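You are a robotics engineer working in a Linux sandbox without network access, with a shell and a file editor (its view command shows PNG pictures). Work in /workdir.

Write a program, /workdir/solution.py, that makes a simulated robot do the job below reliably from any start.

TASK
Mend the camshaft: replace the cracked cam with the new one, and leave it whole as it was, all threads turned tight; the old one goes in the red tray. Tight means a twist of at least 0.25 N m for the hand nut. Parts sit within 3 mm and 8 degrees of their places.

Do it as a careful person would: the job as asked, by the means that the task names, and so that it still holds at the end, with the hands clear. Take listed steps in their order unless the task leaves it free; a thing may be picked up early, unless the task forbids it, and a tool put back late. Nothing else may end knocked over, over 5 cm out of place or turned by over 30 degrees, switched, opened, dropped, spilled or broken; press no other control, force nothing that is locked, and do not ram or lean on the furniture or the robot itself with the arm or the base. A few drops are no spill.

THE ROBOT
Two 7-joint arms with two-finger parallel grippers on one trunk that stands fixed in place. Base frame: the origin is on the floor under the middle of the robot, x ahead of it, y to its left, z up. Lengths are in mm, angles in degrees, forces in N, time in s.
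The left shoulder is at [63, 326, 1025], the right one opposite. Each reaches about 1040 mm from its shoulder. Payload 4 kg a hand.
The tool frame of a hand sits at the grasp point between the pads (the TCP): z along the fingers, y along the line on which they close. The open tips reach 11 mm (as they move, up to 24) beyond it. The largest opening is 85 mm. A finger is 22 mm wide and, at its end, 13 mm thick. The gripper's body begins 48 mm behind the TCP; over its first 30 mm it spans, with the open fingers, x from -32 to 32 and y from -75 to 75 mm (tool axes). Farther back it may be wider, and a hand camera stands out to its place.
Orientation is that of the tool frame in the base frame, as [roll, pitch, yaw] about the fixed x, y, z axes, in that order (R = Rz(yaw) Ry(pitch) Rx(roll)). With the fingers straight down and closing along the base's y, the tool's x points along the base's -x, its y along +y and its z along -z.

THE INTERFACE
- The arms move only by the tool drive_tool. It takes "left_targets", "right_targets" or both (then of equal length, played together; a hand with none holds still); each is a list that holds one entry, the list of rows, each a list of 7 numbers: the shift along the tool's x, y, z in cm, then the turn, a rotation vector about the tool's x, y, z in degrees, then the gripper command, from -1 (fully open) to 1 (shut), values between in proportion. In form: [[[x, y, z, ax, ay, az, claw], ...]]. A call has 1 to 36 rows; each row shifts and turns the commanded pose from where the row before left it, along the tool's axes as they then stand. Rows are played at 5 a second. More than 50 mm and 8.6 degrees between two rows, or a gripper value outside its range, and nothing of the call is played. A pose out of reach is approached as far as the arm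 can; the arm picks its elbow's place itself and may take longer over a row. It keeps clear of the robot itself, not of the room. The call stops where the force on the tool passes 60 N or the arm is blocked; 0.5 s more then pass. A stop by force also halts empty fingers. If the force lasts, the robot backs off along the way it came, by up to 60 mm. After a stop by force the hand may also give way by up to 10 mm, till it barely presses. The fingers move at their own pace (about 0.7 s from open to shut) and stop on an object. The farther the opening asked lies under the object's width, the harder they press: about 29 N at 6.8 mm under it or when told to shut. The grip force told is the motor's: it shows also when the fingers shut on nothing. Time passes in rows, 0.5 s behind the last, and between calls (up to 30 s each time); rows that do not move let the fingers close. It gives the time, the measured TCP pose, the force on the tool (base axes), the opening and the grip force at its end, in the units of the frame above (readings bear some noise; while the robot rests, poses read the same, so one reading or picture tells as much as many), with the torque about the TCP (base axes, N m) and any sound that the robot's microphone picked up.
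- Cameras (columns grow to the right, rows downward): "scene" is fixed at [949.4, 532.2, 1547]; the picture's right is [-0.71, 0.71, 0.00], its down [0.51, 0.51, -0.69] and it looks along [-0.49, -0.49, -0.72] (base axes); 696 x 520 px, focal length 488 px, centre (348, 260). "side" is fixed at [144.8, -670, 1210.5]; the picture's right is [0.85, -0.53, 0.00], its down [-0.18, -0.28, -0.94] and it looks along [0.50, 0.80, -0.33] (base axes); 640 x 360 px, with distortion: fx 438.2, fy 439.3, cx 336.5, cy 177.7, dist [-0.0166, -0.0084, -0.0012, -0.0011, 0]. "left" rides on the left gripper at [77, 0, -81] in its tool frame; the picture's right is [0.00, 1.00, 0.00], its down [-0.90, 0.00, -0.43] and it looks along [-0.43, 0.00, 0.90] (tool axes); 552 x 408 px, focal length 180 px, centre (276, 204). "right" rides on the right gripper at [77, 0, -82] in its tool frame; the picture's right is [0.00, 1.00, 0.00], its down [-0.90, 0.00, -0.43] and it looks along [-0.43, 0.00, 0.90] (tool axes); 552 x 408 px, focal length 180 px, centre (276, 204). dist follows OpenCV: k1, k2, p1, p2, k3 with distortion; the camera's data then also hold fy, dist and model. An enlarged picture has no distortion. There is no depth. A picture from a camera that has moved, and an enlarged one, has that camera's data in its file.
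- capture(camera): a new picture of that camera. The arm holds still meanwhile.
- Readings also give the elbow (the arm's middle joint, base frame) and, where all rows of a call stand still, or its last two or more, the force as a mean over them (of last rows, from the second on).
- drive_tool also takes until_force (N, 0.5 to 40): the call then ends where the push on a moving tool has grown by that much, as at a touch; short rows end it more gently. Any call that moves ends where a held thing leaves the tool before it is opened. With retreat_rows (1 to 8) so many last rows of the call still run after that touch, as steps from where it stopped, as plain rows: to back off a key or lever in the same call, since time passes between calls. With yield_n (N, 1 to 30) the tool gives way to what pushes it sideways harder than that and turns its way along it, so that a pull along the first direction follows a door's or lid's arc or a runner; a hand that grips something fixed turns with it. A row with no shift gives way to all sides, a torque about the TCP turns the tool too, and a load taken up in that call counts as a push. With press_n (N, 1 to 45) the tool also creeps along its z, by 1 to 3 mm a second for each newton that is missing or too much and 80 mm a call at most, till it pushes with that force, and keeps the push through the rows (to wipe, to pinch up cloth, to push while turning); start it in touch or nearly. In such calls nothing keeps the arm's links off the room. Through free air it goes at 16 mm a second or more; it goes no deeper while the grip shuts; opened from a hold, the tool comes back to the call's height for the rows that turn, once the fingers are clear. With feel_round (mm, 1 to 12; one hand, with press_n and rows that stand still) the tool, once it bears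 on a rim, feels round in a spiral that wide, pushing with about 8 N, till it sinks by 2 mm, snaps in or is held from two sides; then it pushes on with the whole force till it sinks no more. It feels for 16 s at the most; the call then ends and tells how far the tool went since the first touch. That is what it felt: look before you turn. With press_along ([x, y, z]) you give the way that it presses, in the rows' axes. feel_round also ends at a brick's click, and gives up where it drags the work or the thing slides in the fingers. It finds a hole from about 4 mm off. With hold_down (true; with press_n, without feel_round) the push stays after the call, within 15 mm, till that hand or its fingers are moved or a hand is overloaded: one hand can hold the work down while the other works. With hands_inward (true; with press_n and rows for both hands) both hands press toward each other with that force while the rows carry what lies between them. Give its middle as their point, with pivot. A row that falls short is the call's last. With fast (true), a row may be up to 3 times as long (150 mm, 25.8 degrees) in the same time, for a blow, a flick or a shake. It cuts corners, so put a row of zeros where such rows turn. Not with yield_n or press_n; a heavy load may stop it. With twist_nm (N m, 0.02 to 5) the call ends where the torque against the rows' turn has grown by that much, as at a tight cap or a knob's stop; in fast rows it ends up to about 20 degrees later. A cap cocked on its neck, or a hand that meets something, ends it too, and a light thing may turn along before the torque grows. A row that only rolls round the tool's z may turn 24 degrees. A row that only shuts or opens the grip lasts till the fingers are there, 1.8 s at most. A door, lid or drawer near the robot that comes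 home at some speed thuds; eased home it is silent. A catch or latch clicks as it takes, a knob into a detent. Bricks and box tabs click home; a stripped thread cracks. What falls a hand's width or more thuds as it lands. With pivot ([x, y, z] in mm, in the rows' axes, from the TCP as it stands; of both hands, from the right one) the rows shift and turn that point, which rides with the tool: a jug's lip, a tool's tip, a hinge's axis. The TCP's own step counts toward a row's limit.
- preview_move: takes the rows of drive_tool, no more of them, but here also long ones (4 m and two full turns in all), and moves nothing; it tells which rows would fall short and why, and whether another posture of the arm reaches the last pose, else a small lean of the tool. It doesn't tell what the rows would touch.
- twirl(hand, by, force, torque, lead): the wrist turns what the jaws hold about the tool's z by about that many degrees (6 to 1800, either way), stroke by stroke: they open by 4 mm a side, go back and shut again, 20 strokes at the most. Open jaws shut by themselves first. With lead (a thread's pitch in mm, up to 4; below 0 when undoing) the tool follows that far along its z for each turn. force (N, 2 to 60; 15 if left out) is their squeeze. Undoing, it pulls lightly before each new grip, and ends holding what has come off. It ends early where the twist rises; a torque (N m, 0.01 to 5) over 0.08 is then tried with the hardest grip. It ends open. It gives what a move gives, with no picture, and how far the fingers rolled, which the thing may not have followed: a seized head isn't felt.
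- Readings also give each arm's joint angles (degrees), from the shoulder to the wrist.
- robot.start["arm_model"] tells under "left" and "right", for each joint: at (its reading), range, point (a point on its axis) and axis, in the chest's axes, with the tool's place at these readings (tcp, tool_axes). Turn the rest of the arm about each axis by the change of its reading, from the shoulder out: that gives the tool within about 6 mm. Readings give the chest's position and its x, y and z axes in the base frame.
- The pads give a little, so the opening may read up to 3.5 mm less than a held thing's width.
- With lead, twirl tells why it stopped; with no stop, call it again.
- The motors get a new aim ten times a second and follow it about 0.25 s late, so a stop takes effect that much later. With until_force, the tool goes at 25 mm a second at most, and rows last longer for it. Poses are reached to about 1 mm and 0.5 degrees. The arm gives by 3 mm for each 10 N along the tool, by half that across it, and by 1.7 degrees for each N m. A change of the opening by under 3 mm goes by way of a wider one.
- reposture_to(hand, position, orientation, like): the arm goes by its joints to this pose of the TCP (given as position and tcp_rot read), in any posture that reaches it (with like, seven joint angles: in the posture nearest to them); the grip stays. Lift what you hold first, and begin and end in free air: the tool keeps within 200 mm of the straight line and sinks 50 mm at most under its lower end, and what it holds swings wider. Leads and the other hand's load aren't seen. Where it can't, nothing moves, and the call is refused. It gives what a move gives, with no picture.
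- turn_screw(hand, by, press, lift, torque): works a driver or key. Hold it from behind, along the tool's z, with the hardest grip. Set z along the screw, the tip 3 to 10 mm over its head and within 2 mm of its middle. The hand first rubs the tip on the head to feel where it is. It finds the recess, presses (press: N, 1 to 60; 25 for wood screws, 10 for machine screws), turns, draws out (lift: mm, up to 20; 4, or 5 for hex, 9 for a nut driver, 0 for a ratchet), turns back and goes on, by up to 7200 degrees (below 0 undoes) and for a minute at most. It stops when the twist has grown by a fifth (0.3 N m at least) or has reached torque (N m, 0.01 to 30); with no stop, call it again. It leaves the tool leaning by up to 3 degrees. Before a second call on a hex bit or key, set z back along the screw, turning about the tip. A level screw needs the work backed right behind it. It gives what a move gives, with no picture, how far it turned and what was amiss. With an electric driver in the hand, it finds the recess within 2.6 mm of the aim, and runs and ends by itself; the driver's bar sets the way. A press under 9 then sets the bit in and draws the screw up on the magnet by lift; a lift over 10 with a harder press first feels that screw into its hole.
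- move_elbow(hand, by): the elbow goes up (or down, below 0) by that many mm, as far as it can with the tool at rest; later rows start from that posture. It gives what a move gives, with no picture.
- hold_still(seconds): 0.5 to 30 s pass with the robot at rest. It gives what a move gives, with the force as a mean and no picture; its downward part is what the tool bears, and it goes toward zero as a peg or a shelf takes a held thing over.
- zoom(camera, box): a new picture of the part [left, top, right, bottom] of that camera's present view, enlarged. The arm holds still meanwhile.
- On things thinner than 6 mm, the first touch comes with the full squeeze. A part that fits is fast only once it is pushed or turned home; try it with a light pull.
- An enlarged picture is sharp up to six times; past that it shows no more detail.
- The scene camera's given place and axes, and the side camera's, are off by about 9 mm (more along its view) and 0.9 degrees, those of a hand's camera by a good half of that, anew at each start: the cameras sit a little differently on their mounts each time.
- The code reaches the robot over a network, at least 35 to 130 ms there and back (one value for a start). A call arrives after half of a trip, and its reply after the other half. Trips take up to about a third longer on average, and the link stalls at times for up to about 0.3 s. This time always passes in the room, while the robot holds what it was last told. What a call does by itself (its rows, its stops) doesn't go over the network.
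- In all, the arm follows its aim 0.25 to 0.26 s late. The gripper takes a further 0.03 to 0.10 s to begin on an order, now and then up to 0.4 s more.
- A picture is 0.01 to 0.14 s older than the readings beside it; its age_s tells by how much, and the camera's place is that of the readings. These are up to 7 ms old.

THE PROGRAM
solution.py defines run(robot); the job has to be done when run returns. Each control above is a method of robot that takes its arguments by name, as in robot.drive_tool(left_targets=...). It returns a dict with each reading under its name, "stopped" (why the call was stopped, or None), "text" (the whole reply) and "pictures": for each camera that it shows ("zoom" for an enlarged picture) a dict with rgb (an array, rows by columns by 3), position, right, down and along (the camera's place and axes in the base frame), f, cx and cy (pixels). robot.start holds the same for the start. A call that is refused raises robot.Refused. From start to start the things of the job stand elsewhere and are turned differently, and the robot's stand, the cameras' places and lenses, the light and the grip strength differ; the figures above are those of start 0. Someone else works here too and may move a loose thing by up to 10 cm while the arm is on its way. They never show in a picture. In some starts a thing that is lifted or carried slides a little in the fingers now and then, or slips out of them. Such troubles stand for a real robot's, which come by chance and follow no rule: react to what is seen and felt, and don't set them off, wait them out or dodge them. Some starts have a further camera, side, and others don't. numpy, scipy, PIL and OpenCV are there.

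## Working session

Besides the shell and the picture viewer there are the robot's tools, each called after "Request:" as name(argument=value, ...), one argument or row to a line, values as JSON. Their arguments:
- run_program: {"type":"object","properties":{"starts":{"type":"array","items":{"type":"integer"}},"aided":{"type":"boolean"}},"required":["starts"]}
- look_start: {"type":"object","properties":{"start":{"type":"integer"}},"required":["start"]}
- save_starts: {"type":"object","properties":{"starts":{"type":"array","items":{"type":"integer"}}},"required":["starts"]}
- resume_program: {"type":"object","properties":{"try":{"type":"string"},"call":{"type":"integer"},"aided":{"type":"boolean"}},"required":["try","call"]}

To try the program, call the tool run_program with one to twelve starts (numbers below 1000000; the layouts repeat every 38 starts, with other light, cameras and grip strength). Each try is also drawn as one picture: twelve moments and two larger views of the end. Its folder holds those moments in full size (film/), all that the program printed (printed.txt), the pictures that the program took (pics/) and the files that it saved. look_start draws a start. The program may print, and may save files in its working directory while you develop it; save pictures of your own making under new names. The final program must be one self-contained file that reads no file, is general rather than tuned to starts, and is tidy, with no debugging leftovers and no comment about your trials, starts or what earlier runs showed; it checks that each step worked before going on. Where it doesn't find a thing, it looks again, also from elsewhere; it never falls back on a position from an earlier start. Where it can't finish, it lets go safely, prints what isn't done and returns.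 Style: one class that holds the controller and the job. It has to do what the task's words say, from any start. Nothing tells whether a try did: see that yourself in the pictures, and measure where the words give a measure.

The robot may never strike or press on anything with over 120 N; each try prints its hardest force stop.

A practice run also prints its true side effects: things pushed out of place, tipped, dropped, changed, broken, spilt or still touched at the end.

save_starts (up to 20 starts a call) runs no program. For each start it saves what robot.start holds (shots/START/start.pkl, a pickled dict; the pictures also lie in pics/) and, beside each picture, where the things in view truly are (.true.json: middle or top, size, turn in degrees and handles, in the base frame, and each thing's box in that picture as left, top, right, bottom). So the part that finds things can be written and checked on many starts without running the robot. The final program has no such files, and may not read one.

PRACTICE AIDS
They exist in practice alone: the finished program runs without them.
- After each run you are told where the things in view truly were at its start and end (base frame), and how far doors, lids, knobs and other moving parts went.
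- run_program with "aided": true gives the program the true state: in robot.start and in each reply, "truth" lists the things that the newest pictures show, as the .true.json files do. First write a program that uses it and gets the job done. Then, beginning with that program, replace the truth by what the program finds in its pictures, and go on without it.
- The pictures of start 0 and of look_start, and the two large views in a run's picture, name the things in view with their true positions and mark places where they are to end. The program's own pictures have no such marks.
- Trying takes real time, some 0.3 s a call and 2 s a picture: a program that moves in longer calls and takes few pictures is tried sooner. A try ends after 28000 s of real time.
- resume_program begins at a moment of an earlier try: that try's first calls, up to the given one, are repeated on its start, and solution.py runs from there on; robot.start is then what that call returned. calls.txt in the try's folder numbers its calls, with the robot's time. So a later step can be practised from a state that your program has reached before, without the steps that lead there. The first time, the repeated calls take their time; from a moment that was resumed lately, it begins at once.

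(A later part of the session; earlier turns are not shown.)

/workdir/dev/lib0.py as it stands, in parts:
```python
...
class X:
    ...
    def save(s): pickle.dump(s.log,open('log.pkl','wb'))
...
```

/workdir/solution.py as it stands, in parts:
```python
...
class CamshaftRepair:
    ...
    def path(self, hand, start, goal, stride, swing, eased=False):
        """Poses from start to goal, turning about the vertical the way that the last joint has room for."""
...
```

View /workdir/dev/ends.png

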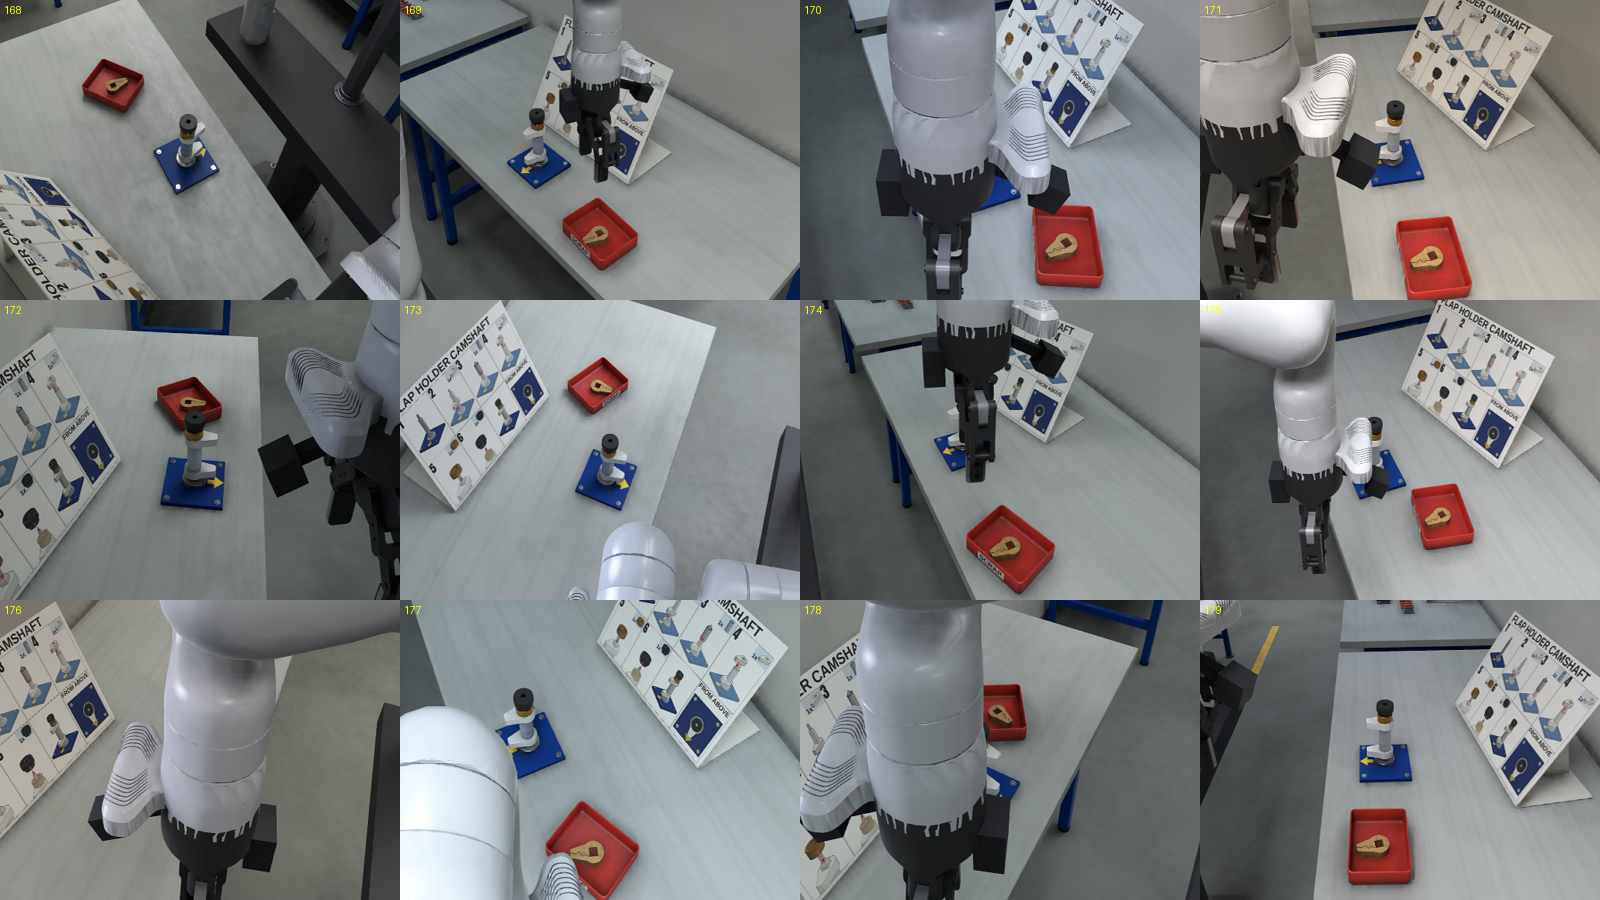

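View /workdir/dev/m175.png

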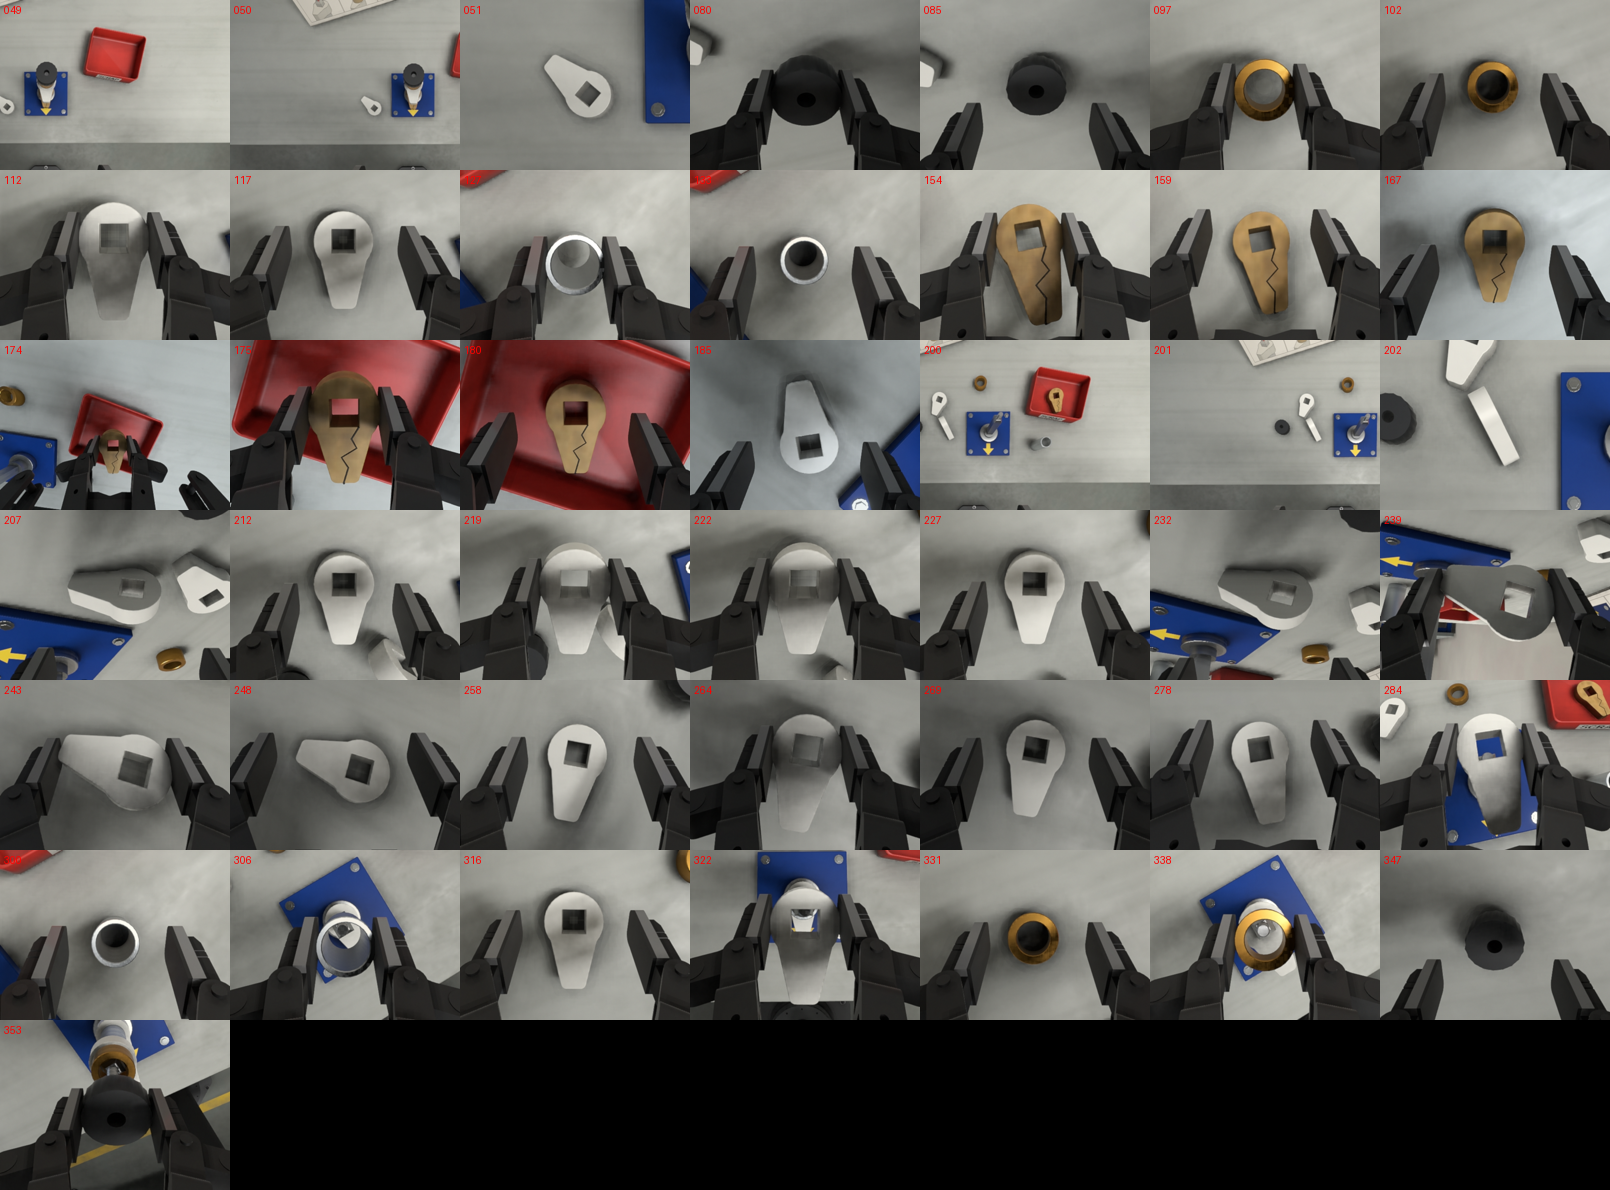

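Request:
run_program(
  starts=[180,181,183,184,185,186,187,188,189,190,191,192],
)

```text
start 180: the program ran to its end; ended at 1017 s after 285 calls; force stops 0; side effects: none; picture: runs/042_start180/film.png
truly, at the start (base frame, mm): cam middle [461.0, 161.0, 748.0], turned 45.0 degrees; spacer tube middle [485.0, 0.0, 816.0], turned -90.0 degrees; cam middle [473.0, 0.0, 854.0], turned -90.0 degrees; bearing bush middle [485.0, 0.0, 870.0], turned -90.0 degrees; hand nut middle [485.0, 0.0, 890.0], turned -90.0 degrees; cracked cam middle [473.0, 0.0, 778.0], turned -90.0 degrees; worn tray top [505.0, -256.0, 744.0], turned -78.0 degrees; red tray middle [505.0, -256.0, 757.0], turned -78.0 degrees
truly, at the end (base frame, mm): cam middle [472.0, 0.0, 778.0], turned -89.0 degrees; spacer tube middle [485.0, -1.0, 816.0], turned -89.0 degrees; cam middle [472.0, 0.0, 854.0], turned -89.0 degrees; bearing bush middle [485.0, 1.0, 870.0], turned -87.0 degrees; hand nut middle [485.0, 0.0, 890.0], turned 93.0 degrees; cracked cam middle [499.0, -254.0, 752.0], turned -99.0 degrees; worn tray top [505.0, -256.0, 744.0], turned -78.0 degrees; red tray middle [505.0, -256.0, 757.0], turned -78.0 degrees
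Done: the new cam is in, the hand nut is tight and the cracked cam lies in the tray.

start 181: the program ran to its end; ended at 990 s after 282 calls; force stops 0; side effects: none; picture: runs/042_start181/film.png
truly, at the start (base frame, mm): cam middle [483.0, 258.0, 748.0], turned 131.0 degrees; spacer tube middle [535.0, 100.0, 816.0], turned -90.0 degrees; cam middle [523.0, 100.0, 854.0], turned -90.0 degrees; bearing bush middle [535.0, 100.0, 870.0], turned -90.0 degrees; hand nut middle [535.0, 100.0, 890.0], turned -90.0 degrees; cracked cam middle [523.0, 100.0, 778.0], turned -90.0 degrees; worn tray top [552.0, -227.0, 744.0], turned -110.0 degrees
truly, at the end (base frame, mm): cam middle [523.0, 101.0, 778.0], turned -90.0 degrees; spacer tube middle [534.0, 100.0, 816.0], turned -88.0 degrees; cam middle [522.0, 100.0, 854.0], turned -90.0 degrees; bearing bush middle [535.0, 100.0, 870.0], turned -87.0 degrees; hand nut middle [535.0, 100.0, 890.0], turned 84.0 degrees; cracked cam middle [542.0, -219.0, 752.0], turned -140.0 degrees; worn tray top [552.0, -227.0, 744.0], turned -110.0 degrees; red tray middle [552.0, -227.0, 757.0], turned -110.0 degrees
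Done: the new cam is in, the hand nut is tight and the cracked cam lies in the tray.

start 183: the program ran to its end; ended at 982 s after 273 calls; force stops 0; side effects: none; picture: runs/042_start183/film.png
truly, at the start (base frame, mm): cam middle [599.0, 202.0, 748.0], turned -177.0 degrees; spacer tube middle [585.0, 50.0, 816.0], turned -90.0 degrees; cam middle [573.0, 50.0, 854.0], turned -90.0 degrees; bearing bush middle [585.0, 50.0, 870.0], turned -90.0 degrees; hand nut middle [585.0, 50.0, 890.0], turned -90.0 degrees; cracked cam middle [573.0, 50.0, 778.0], turned -90.0 degrees; worn tray top [607.0, -202.0, 744.0], turned -129.0 degrees; red tray middle [607.0, -202.0, 757.0], turned -129.0 degrees
truly, at the end (base frame, mm): cam middle [573.0, 50.0, 778.0], turned -90.0 degrees; spacer tube middle [584.0, 50.0, 816.0], turned -91.0 degrees; cam middle [573.0, 50.0, 854.0], turned -90.0 degrees; bearing bush middle [585.0, 49.0, 870.0], turned -87.0 degrees; hand nut middle [585.0, 50.0, 890.0], turned 72.0 degrees; cracked cam middle [595.0, -195.0, 752.0], turned -130.0 degrees; worn tray top [607.0, -202.0, 744.0], turned -129.0 degrees
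Done: the new cam is in, the hand nut is tight and the cracked cam lies in the tray.

start 184: the program ran to its end; ended at 1100 s after 326 calls; force stops 0; side effects: none; picture: runs/042_start184/film.png
truly, at the start (base frame, mm): cam middle [478.0, 149.0, 748.0], turned -177.0 degrees; spacer tube middle [535.0, -50.0, 816.0], turned -90.0 degrees; cam middle [523.0, -50.0, 854.0], turned -90.0 degrees; bearing bush middle [535.0, -50.0, 870.0], turned -90.0 degrees; hand nut middle [535.0, -50.0, 890.0], turned -90.0 degrees; cracked cam middle [523.0, -50.0, 778.0], turned -90.0 degrees; worn tray top [508.0, -224.0, 744.0], turned -94.0 degrees; red tray middle [508.0, -224.0, 757.0], turned -94.0 degrees
truly, at the end (base frame, mm): cam middle [522.0, -50.0, 778.0], turned -90.0 degrees; spacer tube middle [534.0, -50.0, 816.0], turned -88.0 degrees; cam middle [523.0, -50.0, 854.0], turned -90.0 degrees; bearing bush middle [534.0, -50.0, 870.0], turned 100.0 degrees; hand nut middle [535.0, -50.0, 890.0], turned 78.0 degrees; cracked cam middle [497.0, -232.0, 752.0], turned -60.0 degrees; worn tray top [508.0, -224.0, 744.0], turned -94.0 degrees; red tray middle [508.0, -224.0, 757.0], turned -94.0 degrees
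Setback: the spacer tube slipped out of the fingers
Setback: the fingers did not get hold of the bearing bush
Done: the new cam is in, the hand nut is tight and the cracked cam lies in the tray.

start 185: the program ran to its end; ended at 934 s after 259 calls; force stops 0; side effects: none; picture: runs/042_start185/film.png
truly, at the start (base frame, mm): cam middle [512.0, 135.0, 748.0], turned -104.0 degrees; spacer tube middle [535.0, 0.0, 816.0], turned -90.0 degrees; cam middle [523.0, 0.0, 854.0], turned -90.0 degrees; bearing bush middle [535.0, 0.0, 870.0], turned -90.0 degrees; hand nut middle [535.0, 0.0, 890.0], turned -90.0 degrees; cracked cam middle [523.0, 0.0, 778.0], turned -90.0 degrees; worn tray top [607.0, -333.0, 744.0], turned -125.0 degrees; red tray middle [607.0, -333.0, 757.0], turned -125.0 degrees
truly, at the end (base frame, mm): cam middle [523.0, 0.0, 778.0], turned -90.0 degrees; spacer tube middle [535.0, 0.0, 816.0], turned -88.0 degrees; cam middle [523.0, 0.0, 854.0], turned -90.0 degrees; bearing bush middle [535.0, 0.0, 870.0], turned -90.0 degrees; hand nut middle [535.0, 0.0, 890.0], turned 79.0 degrees; cracked cam middle [594.0, -332.0, 752.0], turned -90.0 degrees; worn tray top [607.0, -333.0, 744.0], turned -125.0 degrees; red tray middle [607.0, -333.0, 757.0], turned -125.0 degrees
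Done: the new cam is in, the hand nut is tight and the cracked cam lies in the tray.

start 186: the program ran to its end; ended at 1051 s after 297 calls; force stops 0; side effects: none; picture: runs/042_start186/film.png
truly, at the start (base frame, mm): cam middle [678.0, 113.0, 748.0], turned 109.0 degrees; spacer tube middle [635.0, -100.0, 816.0], turned -90.0 degrees; cam middle [623.0, -100.0, 854.0], turned -90.0 degrees; bearing bush middle [635.0, -100.0, 870.0], turned -90.0 degrees; hand nut middle [635.0, -100.0, 890.0], turned -90.0 degrees; cracked cam middle [623.0, -100.0, 778.0], turned -90.0 degrees; worn tray top [672.0, -362.0, 744.0], turned -73.0 degrees
truly, at the end (base frame, mm): cam middle [623.0, -100.0, 778.0], turned -89.0 degrees; spacer tube middle [634.0, -100.0, 816.0], turned -90.0 degrees; cam middle [623.0, -100.0, 854.0], turned -90.0 degrees; bearing bush middle [635.0, -101.0, 870.0], turned -89.0 degrees; hand nut middle [635.0, -100.0, 890.0], turned 71.0 degrees; cracked cam middle [663.0, -364.0, 752.0], turned -70.0 degrees; worn tray top [672.0, -362.0, 744.0], turned -73.0 degrees
Setback: the tray is no longer where it was
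Done: the new cam is in, the hand nut is tight and the cracked cam lies in the tray.

start 187: the program ran to its end; ended at 968 s after 262 calls; force stops 0; side effects: none; picture: runs/042_start187/film.png
truly, at the start (base frame, mm): cam middle [442.0, 120.0, 748.0], turned -44.0 degrees; spacer tube middle [485.0, 0.0, 816.0], turned -90.0 degrees; cam middle [473.0, 0.0, 854.0], turned -90.0 degrees; bearing bush middle [485.0, 0.0, 870.0], turned -90.0 degrees; hand nut middle [485.0, 0.0, 890.0], turned -90.0 degrees; cracked cam middle [473.0, 0.0, 778.0], turned -90.0 degrees; worn tray top [465.0, -202.0, 744.0], turned -122.0 degrees; red tray middle [465.0, -202.0, 757.0], turned -122.0 degrees
truly, at the end (base frame, mm): cam middle [472.0, 0.0, 778.0], turned -90.0 degrees; spacer tube middle [485.0, -1.0, 816.0], turned -88.0 degrees; cam middle [472.0, 0.0, 854.0], turned -90.0 degrees; bearing bush middle [486.0, 0.0, 870.0], turned -90.0 degrees; hand nut middle [485.0, 0.0, 890.0], turned 64.0 degrees; cracked cam middle [459.0, -206.0, 752.0], turned -70.0 degrees; worn tray top [465.0, -202.0, 744.0], turned -122.0 degrees; red tray middle [465.0, -202.0, 757.0], turned -122.0 degrees
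Done: the new cam is in, the hand nut is tight and the cracked cam lies in the tray.

start 188: the program ran to its end; ended at 999 s after 260 calls; force stops 0; side effects: none; picture: runs/042_start188/film.png
truly, at the start (base frame, mm): cam middle [621.0, 174.0, 748.0], turned -75.0 degrees; spacer tube middle [635.0, 0.0, 816.0], turned -90.0 degrees; cam middle [623.0, 0.0, 854.0], turned -90.0 degrees; bearing bush middle [635.0, 0.0, 870.0], turned -90.0 degrees; hand nut middle [635.0, 0.0, 890.0], turned -90.0 degrees; cracked cam middle [623.0, 0.0, 778.0], turned -90.0 degrees; worn tray top [741.0, -329.0, 744.0], turned -123.0 degrees
truly, at the end (base frame, mm): cam middle [623.0, 0.0, 778.0], turned -90.0 degrees; spacer tube middle [634.0, 0.0, 816.0], turned -90.0 degrees; cam middle [623.0, 0.0, 854.0], turned -90.0 degrees; bearing bush middle [635.0, 0.0, 870.0], turned -90.0 degrees; hand nut middle [635.0, 0.0, 890.0], turned 46.0 degrees; cracked cam middle [726.0, -331.0, 752.0], turned -90.0 degrees; worn tray top [742.0, -329.0, 744.0], turned -123.0 degrees
Done: the new cam is in, the hand nut is tight and the cracked cam lies in the tray.

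start 189: the program ran to its end; ended at 1045 s after 286 calls; force stops 0; side effects: none; picture: runs/042_start189/film.png
truly, at the start (base frame, mm): cam middle [622.0, 119.0, 748.0], turned -18.0 degrees; spacer tube middle [585.0, 0.0, 816.0], turned -90.0 degrees; cam middle [573.0, 0.0, 854.0], turned -90.0 degrees; bearing bush middle [585.0, 0.0, 870.0], turned -90.0 degrees; hand nut middle [585.0, 0.0, 890.0], turned -90.0 degrees; cracked cam middle [573.0, 0.0, 778.0], turned -90.0 degrees; worn tray top [570.0, -258.0, 744.0], turned -86.0 degrees
truly, at the end (base frame, mm): cam middle [573.0, 0.0, 778.0], turned -90.0 degrees; spacer tube middle [585.0, 0.0, 816.0], turned -87.0 degrees; cam middle [573.0, 0.0, 854.0], turned -90.0 degrees; bearing bush middle [586.0, 0.0, 870.0], turned -88.0 degrees; hand nut middle [585.0, 0.0, 890.0], turned 54.0 degrees; cracked cam middle [560.0, -252.0, 752.0], turned -140.0 degrees; worn tray top [570.0, -258.0, 744.0], turned -86.0 degrees; red tray middle [570.0, -258.0, 757.0], turned -86.0 degrees
Done: the new cam is in, the hand nut is tight and the cracked cam lies in the tray.

start 190: the program ran to its end; ended at 1059 s after 287 calls; force stops 0; side effects: none; picture: runs/042_start190/film.png
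truly, at the start (base frame, mm): cam middle [663.0, 342.0, 748.0], turned -168.0 degrees; spacer tube middle [585.0, 50.0, 816.0], turned -90.0 degrees; cam middle [573.0, 50.0, 854.0], turned -90.0 degrees; bearing bush middle [585.0, 50.0, 870.0], turned -90.0 degrees; hand nut middle [585.0, 50.0, 890.0], turned -90.0 degrees; cracked cam middle [573.0, 50.0, 778.0], turned -90.0 degrees; worn tray top [600.0, -203.0, 744.0], turned -96.0 degrees; red tray middle [600.0, -203.0, 757.0], turned -96.0 degrees
truly, at the end (base frame, mm): cam middle [573.0, 50.0, 778.0], turned -90.0 degrees; spacer tube middle [585.0, 50.0, 816.0], turned -94.0 degrees; cam middle [573.0, 50.0, 854.0], turned -90.0 degrees; bearing bush middle [586.0, 50.0, 870.0], turned -90.0 degrees; hand nut middle [585.0, 50.0, 890.0], turned 47.0 degrees; cracked cam middle [590.0, -199.0, 752.0], turned -130.0 degrees; worn tray top [600.0, -203.0, 744.0], turned -96.0 degrees
Setback: the new cam slipped out of the fingers
Done: the new cam is in, the hand nut is tight and the cracked cam lies in the tray.

start 191: the program ran to its end; ended at 998 s after 266 calls; force stops 0; side effects: none; picture: runs/042_start191/film.png
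truly, at the start (base frame, mm): cam middle [594.0, 260.0, 748.0], turned -109.0 degrees; spacer tube middle [635.0, 50.0, 816.0], turned -90.0 degrees; cam middle [623.0, 50.0, 854.0], turned -90.0 degrees; bearing bush middle [635.0, 50.0, 870.0], turned -90.0 degrees; hand nut middle [635.0, 50.0, 890.0], turned -90.0 degrees; cracked cam middle [623.0, 50.0, 778.0], turned -90.0 degrees; worn tray top [692.0, -198.0, 744.0], turned -97.0 degrees; red tray middle [692.0, -198.0, 757.0], turned -97.0 degrees
truly, at the end (base frame, mm): cam middle [623.0, 50.0, 778.0], turned -90.0 degrees; spacer tube middle [634.0, 50.0, 816.0], turned -89.0 degrees; cam middle [623.0, 50.0, 854.0], turned -90.0 degrees; bearing bush middle [635.0, 50.0, 870.0], turned -90.0 degrees; hand nut middle [635.0, 50.0, 890.0], turned 55.0 degrees; cracked cam middle [679.0, -201.0, 752.0], turned -80.0 degrees; worn tray top [692.0, -198.0, 744.0], turned -97.0 degrees
Done: the new cam is in, the hand nut is tight and the cracked cam lies in the tray.

start 192: the program ran to its end; ended at 964 s after 265 calls; force stops 0; side effects: none; picture: runs/042_start192/film.png
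truly, at the start (base frame, mm): cam middle [587.0, 224.0, 748.0], turned -31.0 degrees; spacer tube middle [535.0, -100.0, 816.0], turned -90.0 degrees; cam middle [523.0, -100.0, 854.0], turned -90.0 degrees; bearing bush middle [535.0, -100.0, 870.0], turned -90.0 degrees; hand nut middle [535.0, -100.0, 890.0], turned -90.0 degrees; cracked cam middle [523.0, -100.0, 778.0], turned -90.0 degrees; worn tray top [485.0, -307.0, 744.0], turned -103.0 degrees; red tray middle [485.0, -307.0, 757.0], turned -103.0 degrees
truly, at the end (base frame, mm): cam middle [523.0, -100.0, 778.0], turned -90.0 degrees; spacer tube middle [534.0, -100.0, 816.0], turned -90.0 degrees; cam middle [522.0, -100.0, 854.0], turned -90.0 degrees; bearing bush middle [536.0, -100.0, 870.0], turned -91.0 degrees; hand nut middle [535.0, -100.0, 890.0], turned 78.0 degrees; cracked cam middle [477.0, -315.0, 752.0], turned -60.0 degrees; worn tray top [485.0, -307.0, 744.0], turned -103.0 degrees; red tray middle [485.0, -307.0, 757.0], turned -103.0 degrees
Done: the new cam is in, the hand nut is tight and the cracked cam lies in the tray.
```

```bash
cd /workdir && cmp solution.py dev/final_041.py && echo same && grep -cE "open\(|truth|pickle" solution.py; grep -h "Setback" runs/04[12]_*/printed.txt | sort | uniq -c; grep -l slipped runs/04[12]_*/printed.txt; python3 - <<'E'
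from PIL import Image, ImageDraw
import glob,os
m=Image.new('RGB',(4*400,3*300))
for k,s in enumerate([180,181]+list(range(183,193))):
    f=sorted(glob.glob(f'runs/042_start{s}/film/*.png'))[-1]
    i=Image.open(f).convert('RGB'); w,h=i.size
    i=i.crop((w*0.2,h*0.2,w*0.9,h*0.95)).resize((400,300)); ImageDraw.Draw(i).text((4,4),str(s),fill='yellow'); m.paste(i,((k%4)*400,(k//4)*300))
m.save('dev/ends.png')
fs=sorted(glob.glob('runs/042_start184/pics/*_zoom.png'))[8:43]+sorted(glob.glob('runs/042_start186/pics/*_zoom.png'))[19:33]
W,H=230,170
m=Image.new('RGB',(W*7,H*((len(fs)+6)//7)))
for k,f in enumerate(fs):
    i=Image.open(f).convert('RGB').resize((W,H)); ImageDraw.Draw(i).text((4,4),f[14:17]+':'+os.path.basename(f)[:3],fill='red'); m.paste(i,((k%7)*W,(k//7)*H))
m.save('dev/m184.png')
E
```

```text
same
0
      3 Setback: the bearing bush slipped out of the fingers
      3 Setback: the cracked cam slipped out of the fingers
      1 Setback: the fingers did not get hold of the bearing bush
      1 Setback: the hand nut slipped out of the fingers
      4 Setback: the new cam slipped out of the fingers
      1 Setback: the spacer tube slipped out of the fingers
      1 Setback: the tray is no longer where it was
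runs/041_start171/printed.txt
runs/041_start175/printed.txt
runs/041_start176/printed.txt
runs/041_start177/printed.txt
runs/041_start179/printed.txt
runs/042_start184/printed.txt
runs/042_start190/printed.txt
```

View /workdir/dev/ends.png

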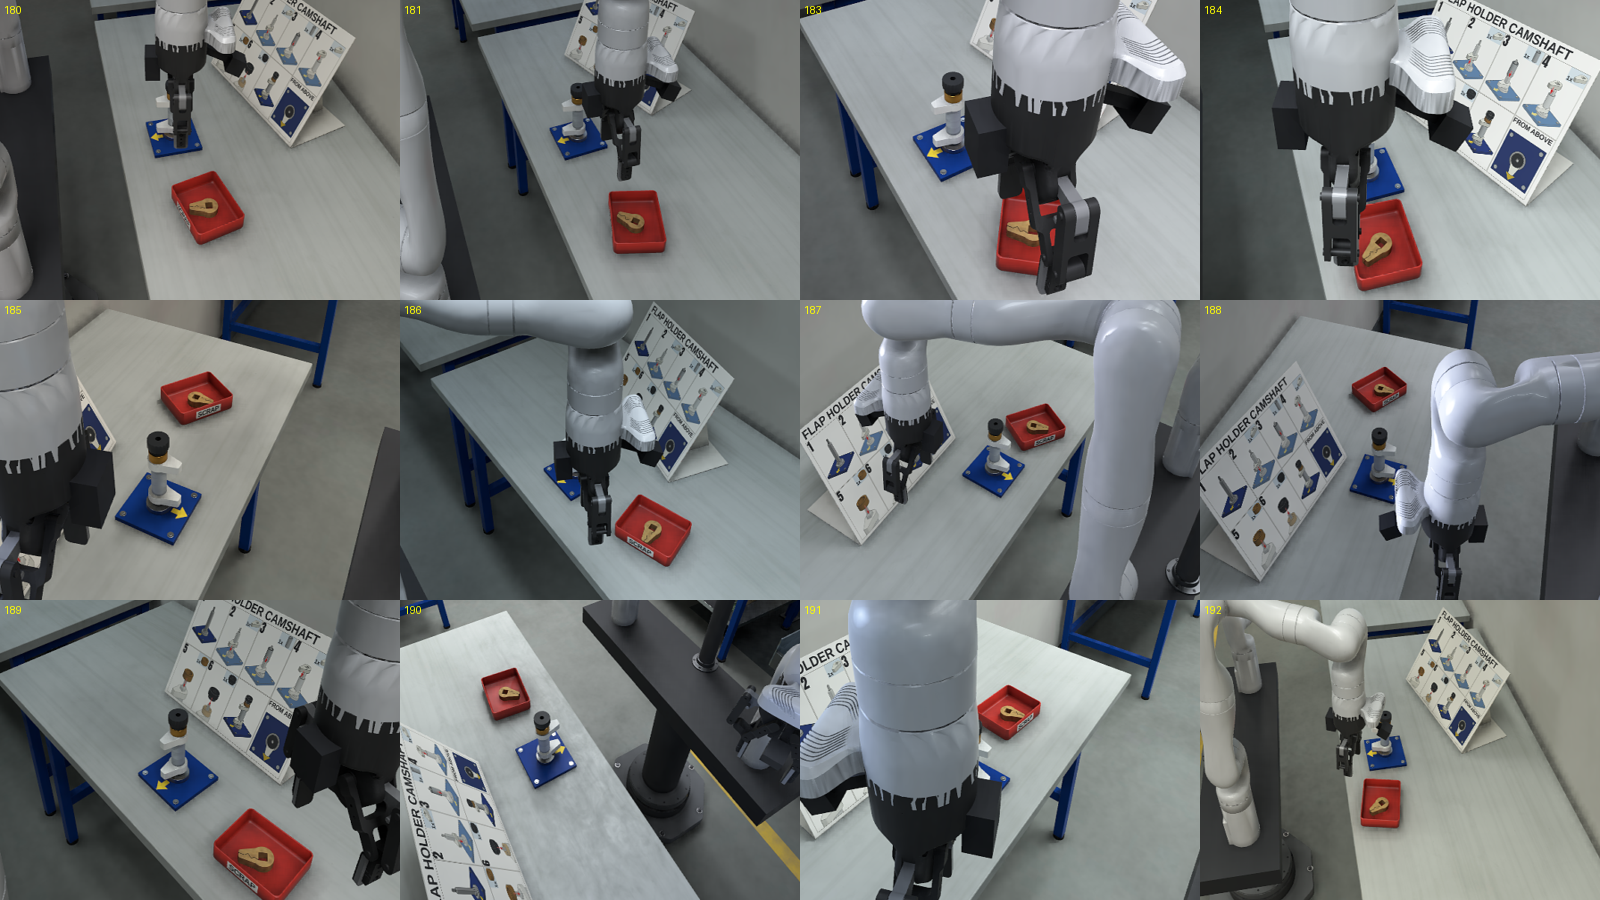

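View /workdir/dev/m184.png

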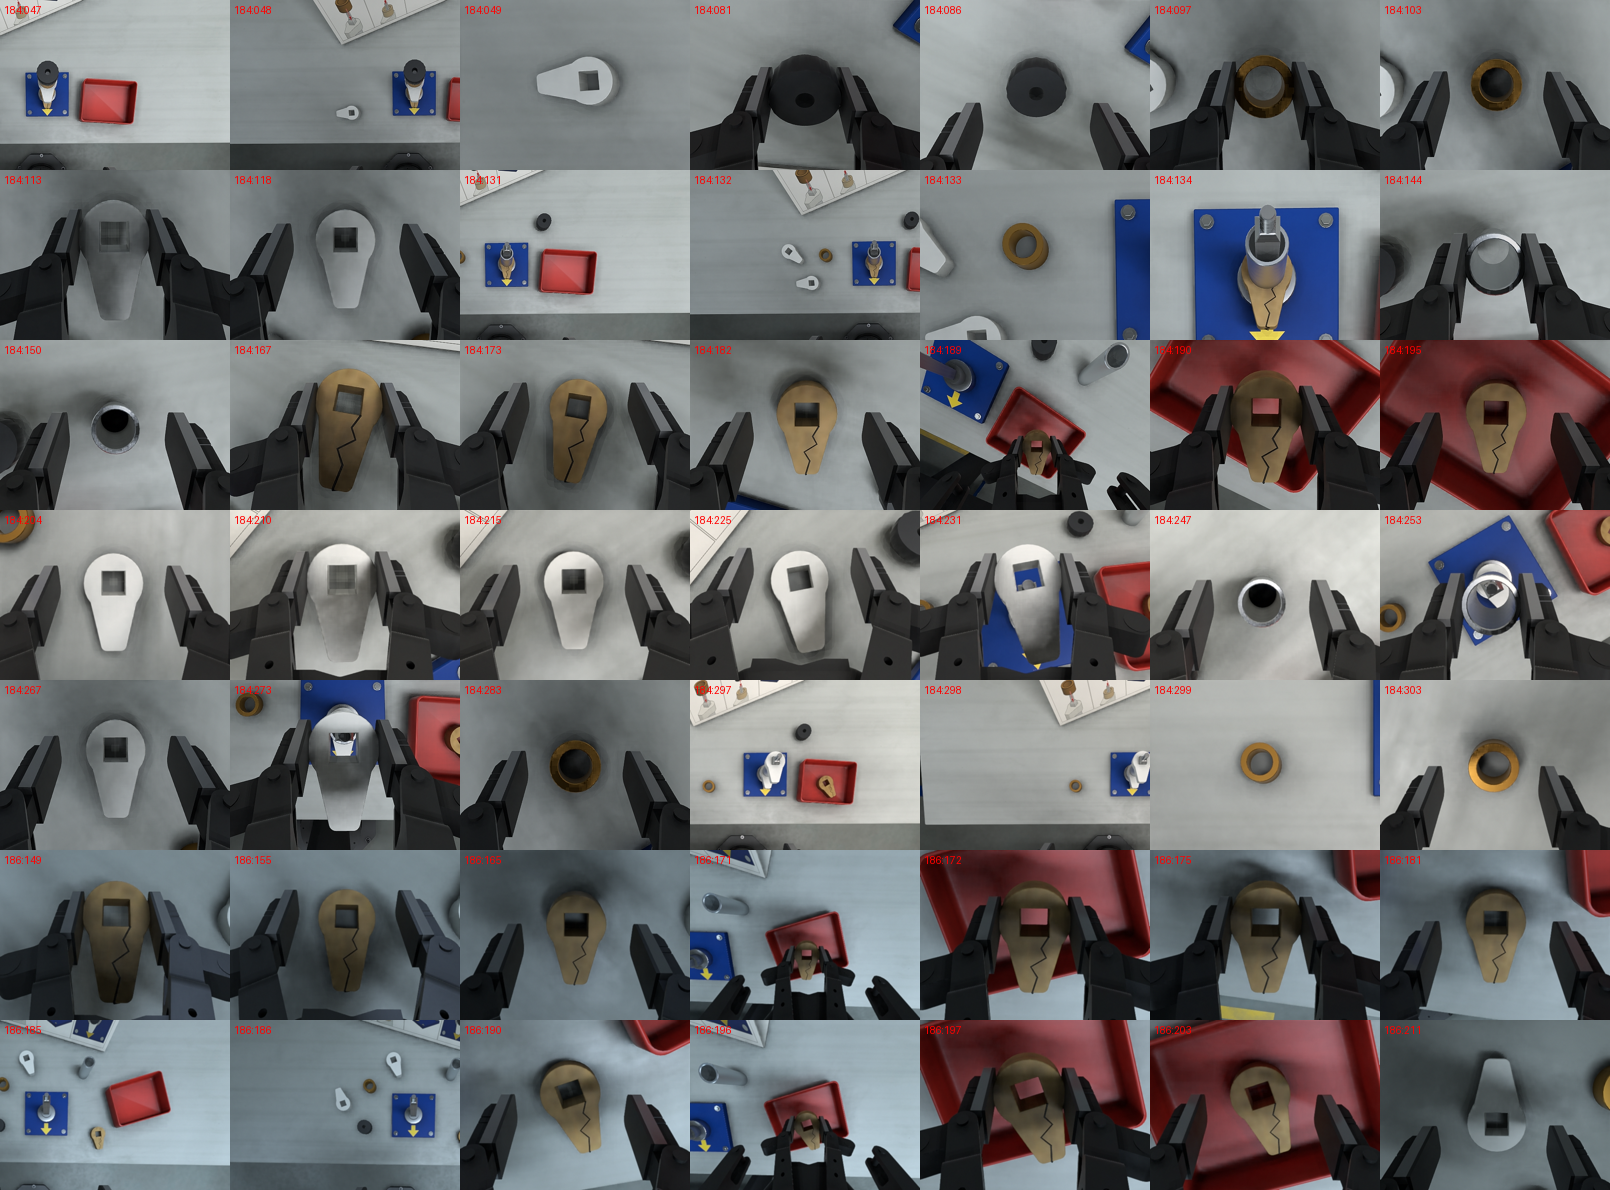

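```bash
cd /workdir && cmp solution.py dev/final_041.py && echo identical && python3 -c "import ast;t=ast.parse(open('solution.py').read());print([ (type(n).__name__, getattr(n,'name','')) for n in t.body if isinstance(n,(ast.ClassDef,ast.FunctionDef))])" && wc -l solution.py && grep -nE "\bopen\(|pickle|truth|imwrite|imread|np\.load|np\.save|\.save\(" solution.py; grep -niE "#.*(start [0-9]|trial|earlier run|debug)" solution.py; echo checked
```

```text
identical
[('FunctionDef', 'turn'), ('FunctionDef', 'rotvec'), ('FunctionDef', 'from_rotvec'), ('FunctionDef', 'wrap'), ('FunctionDef', 'bearing'), ('FunctionDef', 'heading'), ('FunctionDef', 'attitude'), ('FunctionDef', 'compose'), ('FunctionDef', 'invert'), ('FunctionDef', 'raised'), ('FunctionDef', 'facing'), ('FunctionDef', 'middle_of'), ('FunctionDef', 'upturned'), ('FunctionDef', 'swung'), ('FunctionDef', 'resting'), ('FunctionDef', 'tip_reach'), ('FunctionDef', 'circle'), ('FunctionDef', 'contour'), ('FunctionDef', 'rims'), ('FunctionDef', 'lattice'), ('FunctionDef', 'wrist_hull'), ('ClassDef', 'CamshaftRepair'), ('FunctionDef', 'run')]
1636 solution.py
checked
```

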